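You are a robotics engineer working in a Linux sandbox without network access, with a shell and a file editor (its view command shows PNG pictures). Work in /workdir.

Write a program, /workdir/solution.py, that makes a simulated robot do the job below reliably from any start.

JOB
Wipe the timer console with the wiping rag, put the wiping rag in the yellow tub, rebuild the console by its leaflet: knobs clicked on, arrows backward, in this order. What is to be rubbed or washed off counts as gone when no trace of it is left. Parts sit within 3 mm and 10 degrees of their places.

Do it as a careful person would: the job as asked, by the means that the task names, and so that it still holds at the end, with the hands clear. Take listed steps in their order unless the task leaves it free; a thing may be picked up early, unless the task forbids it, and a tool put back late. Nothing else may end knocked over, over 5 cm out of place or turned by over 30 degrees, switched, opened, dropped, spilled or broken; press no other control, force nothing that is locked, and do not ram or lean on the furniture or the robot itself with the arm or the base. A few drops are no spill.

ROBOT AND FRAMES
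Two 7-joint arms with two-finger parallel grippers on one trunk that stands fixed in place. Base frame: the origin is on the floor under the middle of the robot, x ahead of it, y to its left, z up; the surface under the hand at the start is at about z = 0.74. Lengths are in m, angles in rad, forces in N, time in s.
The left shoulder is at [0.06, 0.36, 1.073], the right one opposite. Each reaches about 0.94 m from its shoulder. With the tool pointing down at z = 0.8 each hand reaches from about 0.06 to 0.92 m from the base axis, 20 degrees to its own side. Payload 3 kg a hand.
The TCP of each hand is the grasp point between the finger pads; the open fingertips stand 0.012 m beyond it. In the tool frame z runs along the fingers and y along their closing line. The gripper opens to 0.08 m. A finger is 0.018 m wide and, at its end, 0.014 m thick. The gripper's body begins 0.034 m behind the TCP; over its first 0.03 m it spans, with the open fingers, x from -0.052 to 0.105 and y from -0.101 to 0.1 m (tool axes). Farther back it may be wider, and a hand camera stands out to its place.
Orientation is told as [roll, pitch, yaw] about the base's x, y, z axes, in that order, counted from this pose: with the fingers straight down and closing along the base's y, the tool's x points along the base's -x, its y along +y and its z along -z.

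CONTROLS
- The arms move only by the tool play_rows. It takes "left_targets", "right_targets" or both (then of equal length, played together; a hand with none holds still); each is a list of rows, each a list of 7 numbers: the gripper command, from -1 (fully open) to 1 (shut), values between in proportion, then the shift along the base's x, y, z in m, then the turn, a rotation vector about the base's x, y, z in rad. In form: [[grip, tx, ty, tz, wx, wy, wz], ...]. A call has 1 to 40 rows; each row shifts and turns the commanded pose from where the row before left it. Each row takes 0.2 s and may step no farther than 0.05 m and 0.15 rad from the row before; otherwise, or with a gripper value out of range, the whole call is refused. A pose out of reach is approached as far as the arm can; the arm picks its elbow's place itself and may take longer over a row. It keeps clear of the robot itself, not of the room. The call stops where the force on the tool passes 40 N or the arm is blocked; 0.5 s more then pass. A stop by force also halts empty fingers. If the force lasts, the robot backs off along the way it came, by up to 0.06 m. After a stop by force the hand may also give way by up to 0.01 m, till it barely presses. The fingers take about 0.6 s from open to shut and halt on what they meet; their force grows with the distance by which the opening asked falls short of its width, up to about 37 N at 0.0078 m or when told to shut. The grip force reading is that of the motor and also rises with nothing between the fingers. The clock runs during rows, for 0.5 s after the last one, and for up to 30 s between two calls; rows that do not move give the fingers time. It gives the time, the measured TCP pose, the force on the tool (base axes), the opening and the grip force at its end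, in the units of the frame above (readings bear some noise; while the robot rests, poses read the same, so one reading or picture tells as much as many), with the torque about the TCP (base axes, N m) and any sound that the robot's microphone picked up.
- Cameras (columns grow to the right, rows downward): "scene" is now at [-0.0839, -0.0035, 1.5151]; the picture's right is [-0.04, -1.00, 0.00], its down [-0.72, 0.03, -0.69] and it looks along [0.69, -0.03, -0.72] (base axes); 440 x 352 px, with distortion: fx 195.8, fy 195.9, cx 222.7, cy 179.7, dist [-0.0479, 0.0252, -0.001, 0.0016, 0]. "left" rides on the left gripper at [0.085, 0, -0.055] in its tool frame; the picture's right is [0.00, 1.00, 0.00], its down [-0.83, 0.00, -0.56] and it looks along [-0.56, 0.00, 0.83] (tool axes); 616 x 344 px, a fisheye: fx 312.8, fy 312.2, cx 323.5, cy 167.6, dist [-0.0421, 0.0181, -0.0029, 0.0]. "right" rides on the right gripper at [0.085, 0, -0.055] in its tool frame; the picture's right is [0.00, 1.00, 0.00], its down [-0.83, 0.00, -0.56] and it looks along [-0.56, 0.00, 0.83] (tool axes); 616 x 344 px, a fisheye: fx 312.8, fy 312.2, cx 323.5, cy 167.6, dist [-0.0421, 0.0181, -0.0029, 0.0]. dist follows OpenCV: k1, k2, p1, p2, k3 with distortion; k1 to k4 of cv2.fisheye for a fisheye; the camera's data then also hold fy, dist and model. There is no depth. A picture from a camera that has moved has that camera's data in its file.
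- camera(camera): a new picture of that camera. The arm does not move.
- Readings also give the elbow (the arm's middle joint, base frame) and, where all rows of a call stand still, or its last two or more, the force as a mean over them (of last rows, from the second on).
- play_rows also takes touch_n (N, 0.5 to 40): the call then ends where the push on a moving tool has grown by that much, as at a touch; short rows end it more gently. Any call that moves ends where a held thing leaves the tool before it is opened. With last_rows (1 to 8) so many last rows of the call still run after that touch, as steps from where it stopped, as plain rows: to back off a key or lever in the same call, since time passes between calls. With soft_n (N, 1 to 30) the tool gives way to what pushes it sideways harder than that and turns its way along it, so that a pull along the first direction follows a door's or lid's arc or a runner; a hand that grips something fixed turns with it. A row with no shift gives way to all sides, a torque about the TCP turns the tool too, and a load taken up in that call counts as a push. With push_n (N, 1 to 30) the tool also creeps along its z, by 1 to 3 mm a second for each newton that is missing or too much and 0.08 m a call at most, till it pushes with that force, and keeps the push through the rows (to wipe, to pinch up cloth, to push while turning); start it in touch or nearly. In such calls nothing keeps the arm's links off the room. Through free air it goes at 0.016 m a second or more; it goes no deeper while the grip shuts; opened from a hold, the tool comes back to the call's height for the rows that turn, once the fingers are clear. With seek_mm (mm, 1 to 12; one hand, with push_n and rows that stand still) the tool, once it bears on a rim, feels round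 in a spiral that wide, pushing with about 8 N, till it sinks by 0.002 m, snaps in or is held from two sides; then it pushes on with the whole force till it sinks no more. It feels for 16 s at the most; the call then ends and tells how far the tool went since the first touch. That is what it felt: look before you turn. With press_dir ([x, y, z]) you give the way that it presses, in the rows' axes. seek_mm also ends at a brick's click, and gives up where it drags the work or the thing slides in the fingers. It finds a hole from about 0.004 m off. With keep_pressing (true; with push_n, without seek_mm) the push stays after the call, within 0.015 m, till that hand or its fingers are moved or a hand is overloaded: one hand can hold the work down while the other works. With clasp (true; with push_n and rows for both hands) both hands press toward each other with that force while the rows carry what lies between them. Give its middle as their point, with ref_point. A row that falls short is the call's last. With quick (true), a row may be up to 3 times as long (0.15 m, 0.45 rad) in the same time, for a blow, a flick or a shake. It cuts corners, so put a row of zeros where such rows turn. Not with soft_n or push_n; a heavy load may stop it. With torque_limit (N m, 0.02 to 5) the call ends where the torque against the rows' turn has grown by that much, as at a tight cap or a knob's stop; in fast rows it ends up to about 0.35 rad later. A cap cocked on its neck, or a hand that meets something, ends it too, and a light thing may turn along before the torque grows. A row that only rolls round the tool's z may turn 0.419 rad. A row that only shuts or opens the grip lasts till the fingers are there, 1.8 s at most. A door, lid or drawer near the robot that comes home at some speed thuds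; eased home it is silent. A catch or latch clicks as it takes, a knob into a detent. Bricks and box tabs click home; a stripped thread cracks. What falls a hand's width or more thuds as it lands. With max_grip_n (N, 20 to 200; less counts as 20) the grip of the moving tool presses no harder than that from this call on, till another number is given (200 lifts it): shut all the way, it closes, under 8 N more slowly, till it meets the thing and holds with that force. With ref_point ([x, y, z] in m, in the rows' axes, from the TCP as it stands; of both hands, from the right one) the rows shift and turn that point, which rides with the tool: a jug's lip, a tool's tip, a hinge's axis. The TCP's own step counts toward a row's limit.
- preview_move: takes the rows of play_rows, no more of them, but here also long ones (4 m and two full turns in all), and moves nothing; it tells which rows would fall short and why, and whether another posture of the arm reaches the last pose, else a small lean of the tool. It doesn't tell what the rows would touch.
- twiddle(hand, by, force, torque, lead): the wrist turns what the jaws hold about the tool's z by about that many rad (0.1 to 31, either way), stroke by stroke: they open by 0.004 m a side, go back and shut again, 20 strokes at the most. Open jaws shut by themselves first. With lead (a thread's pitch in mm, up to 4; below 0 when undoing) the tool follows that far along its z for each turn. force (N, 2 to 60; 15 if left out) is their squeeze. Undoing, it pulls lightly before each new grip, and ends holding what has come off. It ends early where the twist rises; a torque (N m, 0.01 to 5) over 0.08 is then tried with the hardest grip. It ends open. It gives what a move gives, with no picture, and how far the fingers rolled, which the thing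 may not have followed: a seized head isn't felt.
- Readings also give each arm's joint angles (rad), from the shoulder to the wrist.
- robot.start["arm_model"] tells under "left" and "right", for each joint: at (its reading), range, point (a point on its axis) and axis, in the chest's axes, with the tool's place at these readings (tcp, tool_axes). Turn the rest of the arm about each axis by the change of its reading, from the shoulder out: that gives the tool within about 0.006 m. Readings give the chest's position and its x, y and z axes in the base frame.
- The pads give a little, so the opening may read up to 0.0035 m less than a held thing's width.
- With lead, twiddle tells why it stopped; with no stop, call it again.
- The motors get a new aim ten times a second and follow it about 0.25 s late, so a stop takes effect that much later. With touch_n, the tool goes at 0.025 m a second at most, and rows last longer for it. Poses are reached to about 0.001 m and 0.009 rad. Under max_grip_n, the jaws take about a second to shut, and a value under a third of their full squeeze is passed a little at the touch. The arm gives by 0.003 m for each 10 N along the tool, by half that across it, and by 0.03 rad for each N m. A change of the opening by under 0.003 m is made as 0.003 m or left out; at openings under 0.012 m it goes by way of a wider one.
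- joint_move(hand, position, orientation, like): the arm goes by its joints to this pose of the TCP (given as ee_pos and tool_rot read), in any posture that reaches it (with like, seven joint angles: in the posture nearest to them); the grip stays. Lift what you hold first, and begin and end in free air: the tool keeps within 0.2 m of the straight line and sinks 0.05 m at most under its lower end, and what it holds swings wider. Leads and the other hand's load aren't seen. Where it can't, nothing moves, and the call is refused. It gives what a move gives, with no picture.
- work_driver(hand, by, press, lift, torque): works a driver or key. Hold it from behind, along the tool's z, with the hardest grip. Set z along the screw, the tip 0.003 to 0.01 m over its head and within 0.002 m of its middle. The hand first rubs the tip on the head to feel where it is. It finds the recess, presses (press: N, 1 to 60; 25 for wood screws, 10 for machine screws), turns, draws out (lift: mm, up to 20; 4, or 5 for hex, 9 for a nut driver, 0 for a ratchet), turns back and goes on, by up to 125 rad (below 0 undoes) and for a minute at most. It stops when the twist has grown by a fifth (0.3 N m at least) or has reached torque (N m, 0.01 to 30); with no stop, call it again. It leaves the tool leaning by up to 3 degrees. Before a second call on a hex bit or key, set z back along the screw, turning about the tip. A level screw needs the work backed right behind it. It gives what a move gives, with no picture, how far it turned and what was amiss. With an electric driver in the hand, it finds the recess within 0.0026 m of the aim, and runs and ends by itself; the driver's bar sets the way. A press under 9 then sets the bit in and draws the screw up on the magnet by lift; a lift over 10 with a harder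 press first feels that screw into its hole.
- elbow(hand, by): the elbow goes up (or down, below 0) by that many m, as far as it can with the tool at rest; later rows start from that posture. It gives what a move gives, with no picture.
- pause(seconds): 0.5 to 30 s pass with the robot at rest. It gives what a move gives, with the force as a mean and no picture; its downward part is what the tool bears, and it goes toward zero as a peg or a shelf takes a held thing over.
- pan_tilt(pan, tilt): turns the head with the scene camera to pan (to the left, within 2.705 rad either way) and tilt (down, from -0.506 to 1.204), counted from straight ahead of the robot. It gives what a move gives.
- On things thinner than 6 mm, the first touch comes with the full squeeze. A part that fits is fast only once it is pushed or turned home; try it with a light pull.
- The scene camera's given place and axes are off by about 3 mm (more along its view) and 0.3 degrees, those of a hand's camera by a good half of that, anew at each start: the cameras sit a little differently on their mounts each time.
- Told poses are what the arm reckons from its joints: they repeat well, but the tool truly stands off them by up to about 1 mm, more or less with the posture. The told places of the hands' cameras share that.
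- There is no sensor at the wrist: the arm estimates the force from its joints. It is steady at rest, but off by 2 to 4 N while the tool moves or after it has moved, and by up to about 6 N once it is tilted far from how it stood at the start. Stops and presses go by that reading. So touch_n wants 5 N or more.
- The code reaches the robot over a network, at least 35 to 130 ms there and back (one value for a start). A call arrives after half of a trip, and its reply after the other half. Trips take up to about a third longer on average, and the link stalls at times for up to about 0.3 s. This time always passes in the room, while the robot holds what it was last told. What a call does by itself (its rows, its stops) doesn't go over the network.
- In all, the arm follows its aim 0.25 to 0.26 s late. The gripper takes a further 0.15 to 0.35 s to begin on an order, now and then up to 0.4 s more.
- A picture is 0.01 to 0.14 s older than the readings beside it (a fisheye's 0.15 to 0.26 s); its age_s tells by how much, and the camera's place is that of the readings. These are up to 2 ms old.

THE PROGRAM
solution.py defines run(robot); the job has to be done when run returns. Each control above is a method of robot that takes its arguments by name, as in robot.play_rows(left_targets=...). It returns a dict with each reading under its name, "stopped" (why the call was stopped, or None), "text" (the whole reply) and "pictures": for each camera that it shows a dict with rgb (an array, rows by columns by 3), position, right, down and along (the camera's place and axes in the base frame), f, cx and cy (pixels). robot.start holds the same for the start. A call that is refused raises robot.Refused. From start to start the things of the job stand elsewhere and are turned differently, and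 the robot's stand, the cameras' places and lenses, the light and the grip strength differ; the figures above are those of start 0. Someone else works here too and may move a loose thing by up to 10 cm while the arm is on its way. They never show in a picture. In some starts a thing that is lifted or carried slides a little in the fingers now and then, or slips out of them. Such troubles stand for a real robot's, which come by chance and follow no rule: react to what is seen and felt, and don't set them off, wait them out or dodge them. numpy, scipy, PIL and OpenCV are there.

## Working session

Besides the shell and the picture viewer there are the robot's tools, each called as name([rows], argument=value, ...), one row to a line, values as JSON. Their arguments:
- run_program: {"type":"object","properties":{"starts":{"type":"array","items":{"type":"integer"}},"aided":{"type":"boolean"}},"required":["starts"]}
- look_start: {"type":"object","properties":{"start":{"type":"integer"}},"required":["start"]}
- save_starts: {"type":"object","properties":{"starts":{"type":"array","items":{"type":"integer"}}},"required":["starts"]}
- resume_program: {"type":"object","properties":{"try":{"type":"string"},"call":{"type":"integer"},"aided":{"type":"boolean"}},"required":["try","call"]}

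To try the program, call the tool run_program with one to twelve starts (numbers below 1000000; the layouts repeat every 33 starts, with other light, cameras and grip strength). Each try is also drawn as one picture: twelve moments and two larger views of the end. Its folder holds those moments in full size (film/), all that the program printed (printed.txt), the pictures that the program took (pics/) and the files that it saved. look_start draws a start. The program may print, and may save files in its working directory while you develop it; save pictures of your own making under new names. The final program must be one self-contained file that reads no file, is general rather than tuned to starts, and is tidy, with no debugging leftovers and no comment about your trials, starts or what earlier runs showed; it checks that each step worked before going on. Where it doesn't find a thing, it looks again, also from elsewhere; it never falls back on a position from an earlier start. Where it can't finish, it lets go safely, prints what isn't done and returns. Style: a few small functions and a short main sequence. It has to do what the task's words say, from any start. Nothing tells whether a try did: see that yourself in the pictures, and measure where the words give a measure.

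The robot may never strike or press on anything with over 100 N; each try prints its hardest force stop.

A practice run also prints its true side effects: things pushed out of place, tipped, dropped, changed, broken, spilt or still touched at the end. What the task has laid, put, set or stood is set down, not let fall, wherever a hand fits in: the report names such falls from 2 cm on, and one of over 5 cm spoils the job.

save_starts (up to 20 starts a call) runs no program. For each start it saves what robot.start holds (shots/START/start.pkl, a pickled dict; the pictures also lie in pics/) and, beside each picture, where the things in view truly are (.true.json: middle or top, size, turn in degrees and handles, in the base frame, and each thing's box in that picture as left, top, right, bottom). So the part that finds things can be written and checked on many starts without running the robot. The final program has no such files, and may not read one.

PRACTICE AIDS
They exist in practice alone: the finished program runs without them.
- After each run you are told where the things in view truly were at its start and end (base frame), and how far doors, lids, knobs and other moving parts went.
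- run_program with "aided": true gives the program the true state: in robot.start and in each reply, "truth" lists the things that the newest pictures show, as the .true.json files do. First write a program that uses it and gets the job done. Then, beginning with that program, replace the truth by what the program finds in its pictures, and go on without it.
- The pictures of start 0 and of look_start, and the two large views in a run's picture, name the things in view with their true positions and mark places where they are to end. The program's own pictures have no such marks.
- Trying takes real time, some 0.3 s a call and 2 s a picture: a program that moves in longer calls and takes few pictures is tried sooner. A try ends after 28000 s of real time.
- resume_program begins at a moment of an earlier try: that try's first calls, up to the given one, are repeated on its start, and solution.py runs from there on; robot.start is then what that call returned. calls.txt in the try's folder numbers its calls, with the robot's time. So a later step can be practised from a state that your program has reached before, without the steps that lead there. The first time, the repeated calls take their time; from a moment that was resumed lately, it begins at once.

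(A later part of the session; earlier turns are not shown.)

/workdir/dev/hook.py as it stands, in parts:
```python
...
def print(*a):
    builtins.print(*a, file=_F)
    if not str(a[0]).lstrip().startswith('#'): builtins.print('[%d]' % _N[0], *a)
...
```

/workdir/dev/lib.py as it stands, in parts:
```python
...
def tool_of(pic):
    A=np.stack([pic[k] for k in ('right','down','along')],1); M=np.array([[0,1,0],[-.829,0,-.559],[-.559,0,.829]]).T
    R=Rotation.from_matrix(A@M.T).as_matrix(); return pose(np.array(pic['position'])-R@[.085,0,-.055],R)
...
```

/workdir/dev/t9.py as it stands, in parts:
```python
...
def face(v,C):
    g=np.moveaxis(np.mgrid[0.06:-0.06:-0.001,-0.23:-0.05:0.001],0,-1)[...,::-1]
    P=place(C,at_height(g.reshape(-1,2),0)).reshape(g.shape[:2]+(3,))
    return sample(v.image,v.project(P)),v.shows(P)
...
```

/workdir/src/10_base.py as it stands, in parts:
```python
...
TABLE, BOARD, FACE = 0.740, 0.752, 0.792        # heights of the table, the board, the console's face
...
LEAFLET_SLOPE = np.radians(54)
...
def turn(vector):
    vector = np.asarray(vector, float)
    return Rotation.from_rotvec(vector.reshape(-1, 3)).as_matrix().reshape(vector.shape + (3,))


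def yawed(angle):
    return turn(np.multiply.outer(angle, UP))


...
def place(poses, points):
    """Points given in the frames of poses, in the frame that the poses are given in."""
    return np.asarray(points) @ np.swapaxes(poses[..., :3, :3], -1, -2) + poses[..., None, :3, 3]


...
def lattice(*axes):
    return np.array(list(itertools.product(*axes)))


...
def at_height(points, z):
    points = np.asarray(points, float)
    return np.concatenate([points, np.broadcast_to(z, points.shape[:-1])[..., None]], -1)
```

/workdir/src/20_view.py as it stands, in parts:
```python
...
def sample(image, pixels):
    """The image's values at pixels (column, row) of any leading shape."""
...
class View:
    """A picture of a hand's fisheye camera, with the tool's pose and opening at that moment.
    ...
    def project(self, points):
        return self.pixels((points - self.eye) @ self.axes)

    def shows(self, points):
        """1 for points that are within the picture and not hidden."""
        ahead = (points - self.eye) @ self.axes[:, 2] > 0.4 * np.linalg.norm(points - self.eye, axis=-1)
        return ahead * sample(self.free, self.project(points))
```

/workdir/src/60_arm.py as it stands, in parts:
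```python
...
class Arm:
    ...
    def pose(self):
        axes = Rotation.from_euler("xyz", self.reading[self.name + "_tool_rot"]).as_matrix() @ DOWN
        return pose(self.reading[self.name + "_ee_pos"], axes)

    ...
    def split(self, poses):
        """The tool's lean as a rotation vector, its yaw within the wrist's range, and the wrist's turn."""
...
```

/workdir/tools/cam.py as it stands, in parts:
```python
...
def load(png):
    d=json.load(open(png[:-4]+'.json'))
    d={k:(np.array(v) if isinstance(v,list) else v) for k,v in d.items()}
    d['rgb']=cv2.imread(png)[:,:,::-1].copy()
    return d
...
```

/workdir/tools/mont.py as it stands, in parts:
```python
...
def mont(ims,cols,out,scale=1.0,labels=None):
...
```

run_program(starts=[330,347,351,340,355,361,333,336,343,358])

```text
start 330: the program ran to its end; ended at 506 s after 300 calls; force stops 0; side effects: none; picture: runs/038_start330/film.png
truly, at the start (base frame, m): wiping rag middle [0.62, 0.322, 0.756], its own corners [[0.69, 0.297, 0.742], [0.693, 0.375, 0.755], [0.551, 0.344, 0.741], [0.644, 0.332, 0.76]], 23% lying open; timer console middle [0.59, -0.3, 0.785], turned -90.0 degrees; rag tub top [0.599, 0.134, 0.744], turned -97.0 degrees; blue dial middle [0.639, -0.019, 0.756], turned 10.0 degrees; green dial middle [0.701, -0.161, 0.756], turned 26.0 degrees; red dial middle [0.747, -0.299, 0.756], turned 89.0 degrees; timer knob middle [0.809, -0.209, 0.751], turned -178.0 degrees; timer knob middle [0.786, -0.428, 0.758], turned 9.0 degrees; timer knob middle [0.686, -0.55, 0.763], turned 41.0 degrees; console parts board middle [0.645, -0.3, 0.753], turned -90.0 degrees; yellow tub middle [0.599, 0.134, 0.767], turned -97.0 degrees; yellow t-shirt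 middle [0.826, 0.156, 0.775], its own corners (two of the hem, then the upper outer ends) [[0.921, 0.17, 0.742], [0.835, 0.19, 0.742], [0.749, 0.223, 0.741], [0.865, 0.069, 0.741]], the middle of its top edge [0.74, 0.106, 0.749], 22% lying open; console leaflet middle [0.926, -0.294, 0.873], turned -92.0 degrees
truly, at the end (base frame, m): wiping rag middle [0.596, 0.144, 0.76], its own corners [[0.586, 0.091, 0.745], [0.639, 0.067, 0.753], [0.603, 0.146, 0.745], [0.602, 0.111, 0.779]], 19% lying open; timer console middle [0.591, -0.3, 0.785], turned -90.0 degrees; rag tub top [0.599, 0.134, 0.744], turned -97.0 degrees; blue dial middle [0.597, -0.255, 0.796], turned -90.0 degrees; green dial middle [0.597, -0.34, 0.796], turned -91.0 degrees; red dial middle [0.597, -0.425, 0.796], turned -90.0 degrees; timer knob middle [0.597, -0.255, 0.812], turned -90.0 degrees; timer knob middle [0.597, -0.425, 0.812], turned -90.0 degrees; timer knob middle [0.597, -0.34, 0.812], turned -90.0 degrees; door middle [0.15, 0.772, 0.999], turned to 0.0 degrees (shut 0.0, open 100.0)
truly, parts that move: door turns from 0 (shut) to 100 (open) degrees: 0 at the start, 0 to 0 on the way, 0 at the end
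mount: the jaws missed the knob
Done.

start 347: the program ran to its end; ended at 439 s after 259 calls; force stops 0; side effects: none; picture: runs/038_start347/film.png
truly, at the start (base frame, m): wiping rag middle [0.62, 0.422, 0.756], its own corners [[0.69, 0.397, 0.742], [0.693, 0.475, 0.755], [0.551, 0.444, 0.741], [0.644, 0.432, 0.76]], 23% lying open; timer console middle [0.52, -0.186, 0.785], turned 114.0 degrees; rag tub top [0.597, 0.228, 0.744], turned -81.0 degrees; blue dial middle [0.731, -0.067, 0.756], turned 2.0 degrees; green dial middle [0.768, 0.093, 0.756], turned 131.0 degrees; red dial middle [0.755, -0.208, 0.756], turned -21.0 degrees; timer knob middle [0.703, -0.126, 0.763], turned 175.0 degrees; timer knob middle [0.747, -0.293, 0.763], turned -8.0 degrees; timer knob middle [0.786, -0.446, 0.758], turned -28.0 degrees; console parts board middle [0.645, -0.2, 0.753], turned -90.0 degrees; yellow tub middle [0.597, 0.228, 0.767], turned -81.0 degrees
truly, at the end (base frame, m): wiping rag middle [0.596, 0.217, 0.763], its own corners [[0.614, 0.158, 0.745], [0.62, 0.15, 0.759], [0.617, 0.24, 0.745], [0.594, 0.189, 0.777]], 17% lying open; timer console middle [0.525, -0.186, 0.785], turned 112.0 degrees; rag tub top [0.597, 0.228, 0.744], turned -81.0 degrees; blue dial middle [0.537, -0.23, 0.796], turned 113.0 degrees; green dial middle [0.505, -0.151, 0.796], turned 112.0 degrees; red dial middle [0.473, -0.072, 0.796], turned 113.0 degrees; timer knob middle [0.472, -0.072, 0.812], turned 113.0 degrees; timer knob middle [0.504, -0.151, 0.812], turned 112.0 degrees; timer knob middle [0.536, -0.23, 0.812], turned 113.0 degrees; door middle [0.15, 0.872, 0.999], turned to 0.0 degrees (shut 0.0, open 100.0)
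truly, parts that move: door turns from 0 (shut) to 100 (open) degrees: 0 at the start, 0 to 0 on the way, 0 at the end
Done.

start 351: the program ran to its end; ended at 518 s after 289 calls; force stops 0; side effects: none; picture: runs/038_start351/film.png
truly, at the start (base frame, m): wiping rag middle [0.62, 0.522, 0.756], its own corners [[0.69, 0.497, 0.742], [0.693, 0.575, 0.755], [0.551, 0.544, 0.741], [0.644, 0.532, 0.76]], 23% lying open; timer console middle [0.497, -0.083, 0.784], turned 124.0 degrees; rag tub top [0.589, 0.325, 0.744], turned -74.0 degrees; blue dial middle [0.78, 0.057, 0.755], turned 11.0 degrees; green dial middle [0.782, 0.203, 0.753], turned -144.0 degrees; red dial middle [0.726, -0.143, 0.756], turned -173.0 degrees; timer knob middle [0.752, -0.057, 0.763], turned 54.0 degrees; timer knob middle [0.74, -0.275, 0.763], turned -10.0 degrees; timer knob middle [0.79, -0.33, 0.757], turned -48.0 degrees; yellow tub middle [0.589, 0.325, 0.767], turned -74.0 degrees; console parts board middle [0.645, -0.1, 0.753], turned -90.0 degrees; teal t-shirt middle [0.739, -0.508, 0.769], its own corners (two of the hem, then the upper outer ends) [[0.794, -0.492, 0.741], [0.781, -0.555, 0.741], [0.747, -0.608, 0.742], [0.694, -0.492, 0.741]], the middle of its top edge [0.744, -0.562, 0.767], 21% lying open
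truly, at the end (base frame, m): wiping rag middle [0.587, 0.323, 0.762], its own corners [[0.542, 0.325, 0.745], [0.535, 0.269, 0.756], [0.578, 0.33, 0.751], [0.554, 0.318, 0.78]], 15% lying open; timer console middle [0.487, -0.082, 0.783], turned 126.0 degrees; rag tub top [0.589, 0.325, 0.744], turned -74.0 degrees; blue dial middle [0.507, -0.122, 0.796], turned 126.0 degrees; green dial middle [0.457, -0.054, 0.793], turned 124.0 degrees; red dial middle [0.408, 0.015, 0.79], turned 127.0 degrees; timer knob middle [0.457, -0.054, 0.809], turned 126.0 degrees; timer knob middle [0.407, 0.015, 0.806], turned 127.0 degrees; timer knob middle [0.507, -0.122, 0.812], turned 126.0 degrees
Done.

start 340: the program ran to its end; ended at 438 s after 264 calls; force stops 0; side effects: none; picture: runs/038_start340/film.png
truly, at the start (base frame, m): wiping rag middle [0.72, 0.372, 0.756], its own corners [[0.79, 0.347, 0.742], [0.793, 0.425, 0.755], [0.651, 0.394, 0.741], [0.744, 0.381, 0.76]], 23% lying open; timer console middle [0.69, -0.25, 0.785], turned -90.0 degrees; rag tub top [0.705, 0.176, 0.744], turned -79.0 degrees; blue dial middle [0.86, -0.11, 0.756], turned -88.0 degrees; green dial middle [0.873, 0.051, 0.754], turned -153.0 degrees; red dial middle [0.825, -0.283, 0.756], turned -66.0 degrees; timer knob middle [0.793, -0.187, 0.763], turned 83.0 degrees; timer knob middle [0.842, -0.425, 0.763], turned 177.0 degrees; timer knob middle [0.793, -0.488, 0.763], turned 20.0 degrees; console parts board middle [0.745, -0.25, 0.753], turned -90.0 degrees; yellow tub middle [0.705, 0.176, 0.767], turned -79.0 degrees; yellow t-shirt middle [0.926, 0.206, 0.775], its own corners (two of the hem, then the upper outer ends) [[1.022, 0.22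, 0.742], [0.935, 0.24, 0.742], [0.85, 0.273, 0.741], [0.965, 0.119, 0.741]], the middle of its top edge [0.84, 0.156, 0.749], 22% lying open
truly, at the end (base frame, m): wiping rag middle [0.715, 0.19, 0.765], its own corners [[0.739, 0.24, 0.746], [0.736, 0.248, 0.767], [0.677, 0.154, 0.745], [0.741, 0.204, 0.785]], 16% lying open; timer console middle [0.691, -0.25, 0.785], turned -90.0 degrees; rag tub top [0.705, 0.176, 0.744], turned -79.0 degrees; blue dial middle [0.697, -0.204, 0.796], turned -91.0 degrees; green dial middle [0.697, -0.289, 0.796], turned -91.0 degrees; red dial middle [0.697, -0.375, 0.796], turned -90.0 degrees; timer knob middle [0.697, -0.205, 0.812], turned -90.0 degrees; timer knob middle [0.697, -0.375, 0.812], turned -90.0 degrees; timer knob middle [0.697, -0.29, 0.812], turned -90.0 degrees; door middle [0.251, 0.822, 0.999], turned to 0.0 degrees (shut 0.0, open 100.0)
truly, parts that move: door turns from 0 (shut) to 100 (open) degrees: 0 at the start, 0 to 0 on the way, 0 at the end
Done.

start 355: the program ran to its end; ended at 463 s after 278 calls; force stops 0; side effects: none; picture: runs/038_start355/film.png
truly, at the start (base frame, m): wiping rag middle [0.72, 0.322, 0.756], its own corners [[0.79, 0.297, 0.742], [0.793, 0.375, 0.755], [0.651, 0.344, 0.741], [0.744, 0.332, 0.76]], 23% lying open; timer console middle [0.69, -0.3, 0.785], turned -90.0 degrees; rag tub top [0.68, 0.126, 0.744], turned -77.0 degrees; blue dial middle [0.823, -0.15, 0.756], turned -55.0 degrees; green dial middle [0.871, -0.016, 0.756], turned 16.0 degrees; red dial middle [0.865, -0.374, 0.756], turned 119.0 degrees; timer knob middle [0.791, -0.268, 0.763], turned 122.0 degrees; timer knob middle [0.822, -0.481, 0.763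], turned -150.0 degrees; timer knob middle [0.804, -0.567, 0.763], turned 53.0 degrees; console parts board middle [0.745, -0.3, 0.753], turned -90.0 degrees; yellow tub middle [0.68, 0.126, 0.767], turned -77.0 degrees
truly, at the end (base frame, m): wiping rag middle [0.71, 0.109, 0.767], its own corners [[0.775, 0.096, 0.767], [0.739, 0.191, 0.748], [0.716, 0.163, 0.745], [0.645, 0.035, 0.789]], 19% lying open; timer console middle [0.691, -0.299, 0.785], turned -90.0 degrees; rag tub top [0.68, 0.126, 0.744], turned -77.0 degrees; blue dial middle [0.698, -0.254, 0.796], turned -90.0 degrees; green dial middle [0.697, -0.339, 0.796], turned -90.0 degrees; red dial middle [0.697, -0.425, 0.796], turned -84.0 degrees; timer knob middle [0.697, -0.254, 0.812], turned -90.0 degrees; timer knob middle [0.697, -0.424, 0.812], turned -89.0 degrees; timer knob middle [0.697, -0.339, 0.812], turned -90.0 degrees; door middle [0.25, 0.772, 0.999], turned to 0.0 degrees (shut 0.0, open 100.0)
truly, parts that move: door turns from 0 (shut) to 100 (open) degrees: 0 at the start, 0 to 0 on the way, 0 at the end
mount: the red dial slipped out of the hand
Done.

start 361: the program ran to its end; ended at 552 s after 310 calls; force stops 0; side effects: none; picture: runs/038_start361/film.png
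truly, at the start (base frame, m): wiping rag middle [0.72, 0.372, 0.756], its own corners [[0.79, 0.347, 0.742], [0.793, 0.425, 0.755], [0.651, 0.394, 0.741], [0.744, 0.382, 0.76]], 23% lying open; timer console middle [0.69, -0.25, 0.785], turned -90.0 degrees; rag tub top [0.686, 0.165, 0.744], turned -83.0 degrees; blue dial middle [0.832, -0.156, 0.756], turned 95.0 degrees; green dial middle [0.862, 0.007, 0.756], turned -65.0 degrees; red dial middle [0.863, -0.365, 0.756], turned -28.0 degrees; timer knob middle [0.893, -0.224, 0.751], turned 84.0 degrees; timer knob middle [0.831, -0.46, 0.763], turned 47.0 degrees; timer knob middle [0.753, -0.545, 0.763], turned 140.0 degrees; yellow tub middle [0.686, 0.165, 0.767], turned -83.0 degrees; yellow t-shirt middle [0.926, 0.206, 0.775], its own corners (two of the hem, then the upper outer ends) [[1.021, 0.22, 0.742], [0.935, 0.24, 0.742], [0.849, 0.273, 0.741], [0.965, 0.119, 0.741]], the middle of its top edge [0.84, 0.156, 0.749], 22% lying open; console parts board middle [0.745, -0.25, 0.753], turned -90.0 degrees
truly, at the end (base frame, m): wiping rag middle [0.691, 0.176, 0.766], its own corners [[0.738, 0.195, 0.765], [0.726, 0.248, 0.745], [0.634, 0.172, 0.745], [0.688, 0.193, 0.786]], 15% lying open; timer console middle [0.691, -0.25, 0.785], turned -90.0 degrees; rag tub top [0.686, 0.165, 0.744], turned -83.0 degrees; blue dial middle [0.697, -0.205, 0.796], turned -90.0 degrees; green dial middle [0.697, -0.29, 0.796], turned -90.0 degrees; red dial middle [0.697, -0.375, 0.796], turned -91.0 degrees; timer knob middle [0.697, -0.29, 0.812], turned -90.0 degrees; timer knob middle [0.697, -0.375, 0.812], turned -90.0 degrees; timer knob middle [0.697, -0.205, 0.812], turned -90.0 degrees; door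 middle [0.25, 0.822, 0.999], turned to 0.0 degrees (shut 0.0, open 100.0)
truly, parts that move: door turns from 0 (shut) to 100 (open) degrees: 0 at the start, 0 to 0 on the way, 0 at the end
mount: a finger met something at the blue dial
Done.

start 333: the program ran to its end; ended at 418 s after 252 calls; force stops 0; side effects: none; picture: runs/038_start333/film.png
truly, at the start (base frame, m): wiping rag middle [0.67, 0.472, 0.756], its own corners [[0.74, 0.447, 0.742], [0.743, 0.525, 0.755], [0.601, 0.494, 0.741], [0.694, 0.482, 0.76]], 23% lying open; timer console middle [0.64, -0.15, 0.785], turned -90.0 degrees; rag tub top [0.659, 0.265, 0.744], turned -89.0 degrees; blue dial middle [0.772, 0.122, 0.756], turned 145.0 degrees; green dial middle [0.878, 0.162, 0.744], turned -164.0 degrees; red dial middle [0.819, -0.235, 0.756], turned -60.0 degrees; timer knob middle [0.783, -0.082, 0.763], turned -57.0 degrees; timer knob middle [0.837, -0.337, 0.758], turned -121.0 degrees; timer knob middle [0.802, -0.436, 0.763], turned -60.0 degrees; yellow tub middle [0.659, 0.265, 0.767], turned -89.0 degrees
truly, at the end (base frame, m): wiping rag middle [0.667, 0.281, 0.763], its own corners [[0.72, 0.242, 0.745], [0.745, 0.275, 0.759], [0.659, 0.304, 0.745], [0.679, 0.283, 0.79]], 18% lying open; timer console middle [0.641, -0.15, 0.785], turned -90.0 degrees; rag tub top [0.659, 0.265, 0.744], turned -89.0 degrees; blue dial middle [0.647, -0.105, 0.796], turned -90.0 degrees; green dial middle [0.647, -0.19, 0.796], turned -92.0 degrees; red dial middle [0.647, -0.275, 0.796], turned -92.0 degrees; timer knob middle [0.647, -0.19, 0.812], turned -90.0 degrees; timer knob middle [0.647, -0.105, 0.812], turned -90.0 degrees; timer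 knob middle [0.647, -0.275, 0.812], turned -90.0 degrees
Done.

start 336: the program ran to its end; ended at 386 s after 248 calls; force stops 0; side effects: none; picture: runs/038_start336/film.png
truly, at the start (base frame, m): wiping rag middle [0.62, 0.422, 0.756], its own corners [[0.69, 0.397, 0.742], [0.693, 0.475, 0.755], [0.551, 0.444, 0.741], [0.644, 0.432, 0.76]], 23% lying open; timer console middle [0.59, -0.2, 0.785], turned -90.0 degrees; rag tub top [0.591, 0.21, 0.744], turned -94.0 degrees; blue dial middle [0.706, -0.117, 0.756], turned -115.0 degrees; green dial middle [0.763, -0.015, 0.756], turned -70.0 degrees; red dial middle [0.723, -0.219, 0.756], turned 20.0 degrees; timer knob middle [0.786, -0.13, 0.758], turned 38.0 degrees; timer knob middle [0.785, -0.381, 0.758], turned 78.0 degrees; timer knob middle [0.753, -0.494, 0.763], turned 87.0 degrees; yellow tub middle [0.591, 0.21, 0.767], turned -94.0 degrees; console parts board middle [0.645, -0.2, 0.753], turned -90.0 degrees; yellow t-shirt middle [0.826, 0.256, 0.775], its own corners (two of the hem, then the upper outer ends) [[0.921, 0.27, 0.742], [0.835, 0.29, 0.742], [0.749, 0.323, 0.741], [0.865, 0.169, 0.741]], the middle of its top edge [0.74, 0.206, 0.749], 22% lying open; console leaflet middle [0.923, -0.201, 0.873], turned -89.0 degrees; teal t-shirt middle [0.739, -0.608, 0.769], its own corners (two of the hem, then the upper outer ends) [[0.794, -0.592, 0.741], [0.781, -0.655, 0.741], [0.747, -0.708, 0.742], [0.694, -0.592, 0.741]], the middle of its top edge [0.744, -0.662, 0.767], 21% lying open
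truly, at the end (base frame, m): wiping rag middle [0.601, 0.223, 0.763], its own corners [[0.649, 0.176, 0.745], [0.673, 0.196, 0.755], [0.606, 0.231, 0.748], [0.611, 0.228, 0.794]], 19% lying open; timer console middle [0.591, -0.2, 0.785], turned -90.0 degrees; rag tub top [0.591, 0.21, 0.744], turned -94.0 degrees; blue dial middle [0.597, -0.155, 0.796], turned -89.0 degrees; green dial middle [0.597, -0.241, 0.796], turned -88.0 degrees; red dial middle [0.597, -0.326, 0.796], turned -91.0 degrees; timer knob middle [0.597, -0.24, 0.812], turned -90.0 degrees; timer knob middle [0.597, -0.155, 0.812], turned -90.0 degrees; timer knob middle [0.597, -0.325, 0.812], turned -90.0 degrees; door middle [0.15, 0.872, 0.999], turned to 0.0 degrees (shut 0.0, open 100.0)
truly, parts that move: door turns from 0 (shut) to 100 (open) degrees: 0 at the start, 0 to 0 on the way, 0 at the end
Done.

start 343: the program ran to its end; ended at 358 s after 222 calls; force stops 0; side effects: none; picture: runs/038_start343/film.png
truly, at the start (base frame, m): wiping rag middle [0.62, 0.322, 0.756], its own corners [[0.69, 0.297, 0.742], [0.693, 0.375, 0.755], [0.551, 0.344, 0.741], [0.644, 0.332, 0.76]], 23% lying open; timer console middle [0.59, -0.3, 0.785], turned -90.0 degrees; rag tub top [0.601, 0.116, 0.744], turned -92.0 degrees; blue dial middle [0.699, -0.173, 0.756], turned -158.0 degrees; green dial middle [0.765, -0.04, 0.756], turned -127.0 degrees; red dial middle [0.761, -0.414, 0.756], turned -114.0 degrees; timer knob middle [0.788, -0.24, 0.757], turned 174.0 degrees; timer knob middle [0.764, -0.517, 0.763], turned -8.0 degrees; timer knob middle [0.769, -0.583, 0.763], turned 65.0 degrees; yellow tub middle [0.601, 0.116, 0.767], turned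 -92.0 degrees; console parts board middle [0.645, -0.3, 0.753], turned -90.0 degrees; yellow t-shirt middle [0.826, 0.156, 0.775], its own corners (two of the hem, then the upper outer ends) [[0.921, 0.17, 0.742], [0.835, 0.19, 0.742], [0.749, 0.223, 0.741], [0.865, 0.069, 0.741]], the middle of its top edge [0.74, 0.106, 0.749], 22% lying open
truly, at the end (base frame, m): wiping rag middle [0.613, 0.129, 0.762], its own corners [[0.648, 0.073, 0.745], [0.686, 0.104, 0.757], [0.612, 0.188, 0.745], [0.627, 0.134, 0.791]], 19% lying open; timer console middle [0.591, -0.299, 0.785], turned -90.0 degrees; rag tub top [0.601, 0.116, 0.744], turned -92.0 degrees; blue dial middle [0.597, -0.254, 0.796], turned -92.0 degrees; green dial middle [0.597, -0.339, 0.796], turned -89.0 degrees; red dial middle [0.597, -0.424, 0.796], turned -91.0 degrees; timer knob middle [0.597, -0.424, 0.812], turned -90.0 degrees; timer knob middle [0.597, -0.254, 0.812], turned -90.0 degrees; timer knob middle [0.597, -0.339, 0.812], turned -90.0 degrees; door middle [0.15, 0.772, 0.999], turned to 0.0 degrees (shut 0.0, open 100.0)
truly, parts that move: door turns from 0 (shut) to 100 (open) degrees: 0 at the start, 0 to 0 on the way, 0 at the end
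Done.

start 358: the program ran to its end; ended at 361 s after 214 calls; force stops 0; side effects: none; picture: runs/038_start358/film.png
truly, at the start (base frame, m): wiping rag middle [0.62, 0.472, 0.756], its own corners [[0.69, 0.447, 0.742], [0.693, 0.525, 0.755], [0.551, 0.494, 0.741], [0.644, 0.482, 0.76]], 23% lying open; timer console middle [0.59, -0.15, 0.785], turned -90.0 degrees; rag tub top [0.575, 0.259, 0.744], turned -84.0 degrees; blue dial middle [0.766, -0.008, 0.756], turned -85.0 degrees; green dial middle [0.848, 0.161, 0.744], turned 45.0 degrees; red dial middle [0.866, -0.426, 0.744], turned -152.0 degrees; timer knob middle [0.689, -0.064, 0.763], turned -119.0 degrees; timer knob middle [0.687, -0.246, 0.763], turned -138.0 degrees; timer knob middle [0.729, -0.41, 0.763], turned -101.0 degrees; console parts board middle [0.645, -0.15, 0.753], turned -90.0 degrees; yellow tub middle [0.575, 0.259, 0.767], turned -84.0 degrees; yellow t-shirt middle [0.826, 0.306, 0.775], its own corners (two of the hem, then the upper outer ends) [[0.921, 0.32, 0.742], [0.835, 0.34, 0.742], [0.749, 0.373, 0.741], [0.865, 0.219, 0.741]], the middle of its top edge [0.74, 0.256, 0.749], 22% lying open; console leaflet middle [0.927, -0.136, 0.873], turned -88.0 degrees
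truly, at the end (base frame, m): wiping rag middle [0.58, 0.274, 0.763], its own corners [[0.633, 0.236, 0.745], [0.66, 0.269, 0.757], [0.564, 0.291, 0.745], [0.594, 0.279, 0.79]], 18% lying open; timer console middle [0.591, -0.149, 0.785], turned -90.0 degrees; rag tub top [0.575, 0.259, 0.744], turned -84.0 degrees; blue dial middle [0.597, -0.104, 0.796], turned -91.0 degrees; green dial middle [0.597, -0.189, 0.796], turned -90.0 degrees; red dial middle [0.597, -0.274, 0.796], turned -94.0 degrees; timer knob middle [0.597, -0.189, 0.812], turned -89.0 degrees; timer knob middle [0.597, -0.274, 0.812], turned -90.0 degrees; timer knob middle [0.597, -0.104, 0.812], turned -90.0 degrees
Done.
```

```bash
cd /workdir; cp solution.py dev/solution_038.py; ls runs/038_start355 runs/038_start355/film; ls runs/038_start355/pics | head -80 | tr '\n' ' '; cat runs/038_start355/printed.txt; cat tools/mont.py
```

```text
runs/038_start355:
calls.txt
film
film.png
pics
printed.txt
solution.py

runs/038_start355/film:
00_0s.png
01_27s.png
02_49s.png
03_74s.png
04_102s.png
05_130s.png
06_162s.png
07_202s.png
08_252s.png
09_316s.png
10_371s.png
11_463s.png
000_left.json 000_left.png 000_right.json 000_right.png 000_scene.json 000_scene.png 003_left.json 003_left.png 006_left.json 006_left.png 009_right.json 009_right.png 012_right.json 012_right.png 014_right.json 014_right.png 019_left.json 019_left.png 038_left.json 038_left.png 044_right.json 044_right.png 048_right.json 048_right.png 051_right.json 051_right.png 102_left.json 102_left.png 107_right.json 107_right.png 117_right.json 117_right.png 119_right.json 119_right.png 122_right.json 122_right.png 124_right.json 124_right.png 127_left.json 127_left.png 130_left.json 130_left.png 134_right.json 134_right.png 138_right.json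 138_right.png 151_right.json 151_right.png 153_right.json 153_right.png 156_right.json 156_right.png 159_left.json 159_left.png 161_left.json 161_left.png 166_right.json 166_right.png 169_right.json 169_right.png 177_right.json 177_right.png 184_right.json 184_right.png 187_right.json 187_right.png 190_right.json 190_right.png 207_right.json 207_right.png 210_right.json 210_right.png 217_right.json 217_right.png 226_right.json 226_right.png 229_right.json 229_right.png 233_right.json 233_right.png mount: the red dial slipped out of the hand
Done.
import sys,cv2,numpy as np
def mont(ims,cols,out,scale=1.0,labels=None):
    ims=[cv2.imread(i) if isinstance(i,str) else i for i in ims]
    ims=[cv2.resize(i,None,fx=scale,fy=scale,interpolation=cv2.INTER_CUBIC if scale>1 else cv2.INTER_AREA) for i in ims]
    ims=[i if i.ndim==3 else cv2.cvtColor(i,cv2.COLOR_GRAY2BGR) for i in ims]
    h=max(i.shape[0] for i in ims);w=max(i.shape[1] for i in ims)
    rows=(len(ims)+cols-1)//cols
    M=np.zeros((rows*h,cols*w,3),np.uint8)
    for k,i in enumerate(ims):
        r,c=divmod(k,cols);M[r*h:r*h+i.shape[0],c*w:c*w+i.shape[1]]=i
        if labels: cv2.putText(M,str(labels[k]),(c*w+3,r*h+14),0,0.5,(0,255,255),1)
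    cv2.imwrite(out,M)
if __name__=='__main__':
    mont(sys.argv[4:],int(sys.argv[2]),sys.argv[1],float(sys.argv[3]),[a.split('/')[-1] for a in sys.argv[4:]])
```

View /workdir/runs/038_start355/film.png

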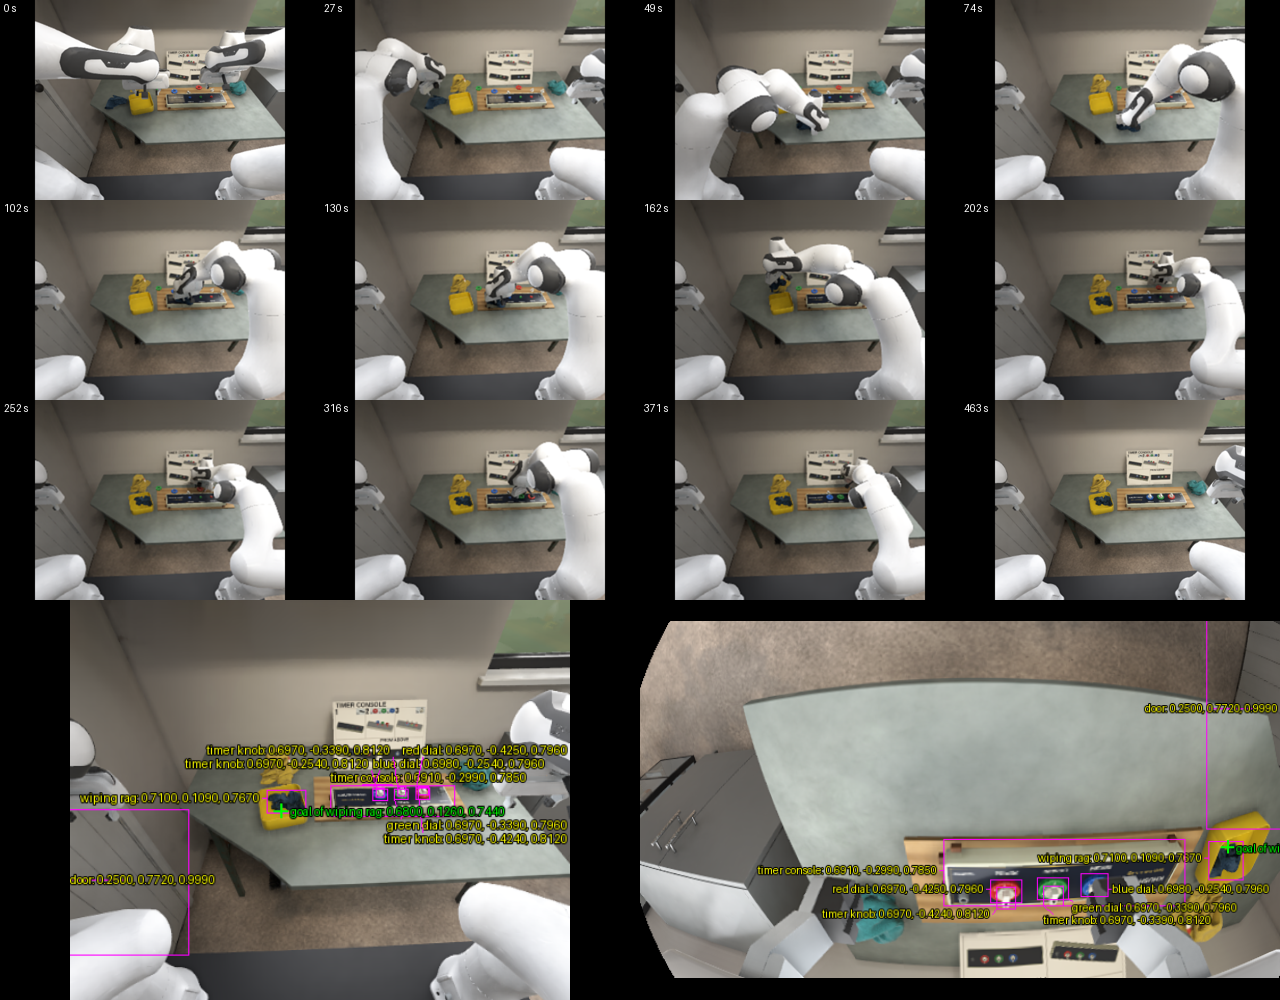

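```bash
cd /workdir; cat runs/038_start355/pics/107_right.json | head -40; head -30 runs/038_start355/calls.txt; cat dev/dust.py
```

```text
{"position": [0.6364, 0.0503, 1.0213], "right": [-0.8662, 0.4996, 0.0056], "down": [0.3733, 0.6396, 0.672], "along": [0.3322, 0.5842, -0.7405], "f": 312.8, "cx": 323.5, "cy": 167.6, "fy": 312.2, "dist": [-0.0421, 0.0181, -0.0029, 0.0], "model": "fisheye", "age_s": 0.201}1 2.1 s play_rows
2 4.4 s play_rows
3 4.5 s camera
4 7.0 s play_rows
5 7.1 s camera
6 9.2 s play_rows
7 11.5 s play_rows
8 11.6 s camera
9 14.2 s play_rows
10 14.2 s camera
11 16.6 s play_rows
12 16.7 s camera
13 22.4 s play_rows
14 22.5 s preview_move
15 27.0 s play_rows
16 27.1 s camera
17 27.5 s preview_move
18 30.3 s play_rows
19 31.8 s play_rows
20 35.8 s play_rows
21 38.5 s play_rows
22 38.7 s preview_move
23 43.3 s play_rows
24 45.9 s play_rows
25 49.4 s play_rows
26 51.2 s play_rows
27 52.5 s play_rows
28 54.1 s play_rows
29 55.9 s play_rows
30 55.9 s camera
# flattened views of the console's open end in all dust checks
from lib import *
ims=[];lab=[]
for L in logs(sys.argv[1]):
    for v in L:
        if 'dust' in v:
            w=V(v); g=np.stack(np.meshgrid(np.linspace(-.222,-.07,228),np.linspace(.054,-.054,162)),-1)
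            im=sample(w.image,w.project(place(v['console'],at_height(g,0))))
            im=np.uint8(np.clip(im[:,:,::-1]/np.percentile(im,90)*200,0,255)).copy()
            first,last,half=OPEN_END; P=lattice(np.linspace(first + 0.009, last - 0.009, 7), np.linspace(0.009 - half, half - 0.009, 5))
            for p in P[v['dust']]: cv2.circle(im,(int((p[0]+.222)*1500),int((.054-p[1])*1500)),3,(0,0,255),1)
            ims.append(im); lab.append(f"{v['run']} #{v['n']}")
mont(ims,6,'/workdir/v/p.png',1.1,lab)
```

```bash
cd /workdir/dev; cat > face.py <<'EOF'
# rectified console faces from an unaided run's own pictures: usage face.py RUN start:x,y,yaw,x0,y0,yaw0 ...
from lib import *
import json,os
from PIL import Image
def views(d):
    for f in sorted(glob.glob(d+'/pics/*_[lr]*.png')):
        j=json.load(open(f[:-4]+'.json'))
        if 'position' not in j: continue
        j={k:(np.array(v) if isinstance(v,list) else v) for k,v in j.items()}; j['rgb']=np.array(Image.open(f).convert('RGB'))
        yield os.path.basename(f)[:-4],View(j,tool_of(j),0.08,[])
def flat(w,C):
    g=np.stack(np.meshgrid(np.linspace(-.225,-.06,280),np.linspace(.056,-.056,190)),-1)
    im=sample(w.image,w.project(place(C,at_height(g,0))))
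    return np.uint8(np.clip(im[:,:,::-1]/np.percentile(im,90)*210,0,255)).copy()
ims=[];lab=[]
for a in sys.argv[2:]:
    s,p=a.split(':'); p=[float(x) for x in p.split(',')]; d=f'/workdir/runs/{sys.argv[1]}_start{s}'
    C=pose([p[0],p[1],FACE],yawed(np.radians(p[2]))); C0=pose([p[3],p[4],FACE],yawed(np.radians(p[5]))) if len(p)>3 else C
    W=list(views(d)); pts=place(C,at_height(lattice((-.21,-.15,-.09),(-.045,0,.045)),0)); m=pts.mean(0)
    def q(w): return (w.shows(pts).min()<.9)*9+np.linalg.norm(w.eye-m)/max((w.eye[2]-m[2])/np.linalg.norm(w.eye-m),.1)
    n,w=min(W[2:7],key=lambda x:q(x[1])); ims.append(flat(w,C0)); lab.append(f'{s} before {n}')
    for n,w in sorted(W[8:],key=lambda x:q(x[1]))[:2]: ims.append(flat(w,C)); lab.append(f'{s} {n}')
mont(ims,6,'/workdir/v/p.png',1.0,lab)
EOF
python3 face.py 038 330:.591,-.3,-90 347:.525,-.186,112,.52,-.186,114 351:.487,-.082,126,.497,-.083,124 340:.691,-.25,-90 355:.691,-.299,-90 361:.691,-.25,-90 333:.641,-.15,-90 336:.591,-.2,-90 343:.591,-.299,-90 358:.591,-.149,-90
```

```text
(no output)
```

View /workdir/v/p.png

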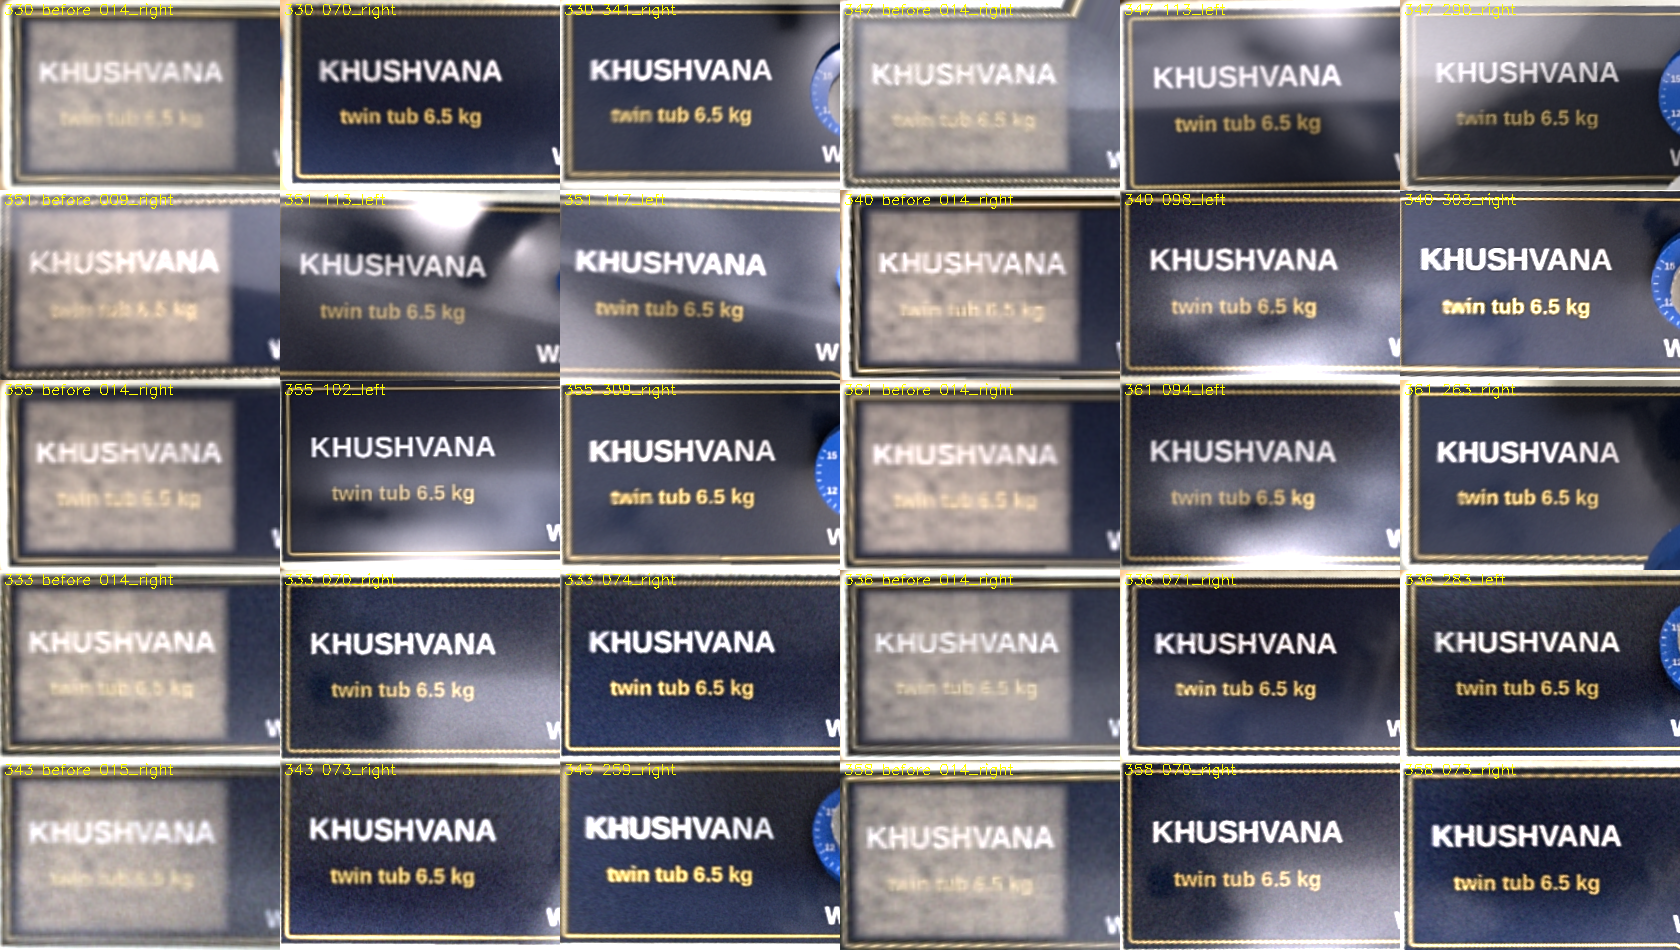

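```bash
cd /workdir/dev; cat > leaf.py <<'EOF'
from lib import *
import json,os
from PIL import Image
best=None
L=pose([0.926-0.094,-0.294,TABLE],yawed(np.radians(-92)))@pose([0,0,0],turn([LEAFLET_SLOPE,0,0]))
g=np.stack(np.meshgrid(np.linspace(-.22,.22,1100),np.linspace(.33,-.01,850)),-1); P=place(L,at_height(g,0))
R=[]
for f in sorted(glob.glob('/workdir/runs/038_start330/pics/*_[lr]*.png')):
    j=json.load(open(f[:-4]+'.json'))
    j={k:(np.array(v) if isinstance(v,list) else v) for k,v in j.items()}; j['rgb']=np.array(Image.open(f).convert('RGB'))
    w=View(j,tool_of(j),0.08,[]); s=w.shows(P[::50,::50]).mean(); uv=w.project(P[::50,::50]).reshape(-1,2)
    R.append((s**4*cv2.contourArea(cv2.convexHull(np.float32(uv))),f,w))
R.sort(key=lambda r:-r[0]); print([r[1][-14:] for r in R[:3]])
w=R[0][2]; cv2.imwrite('/workdir/v/p.png',np.uint8(np.clip(sample(w.image,w.project(P))[:,:,::-1]*255,0,255)))
EOF
python3 leaf.py
```

```text
['s/000_left.png', 's/287_left.png', 's/003_left.png']
```

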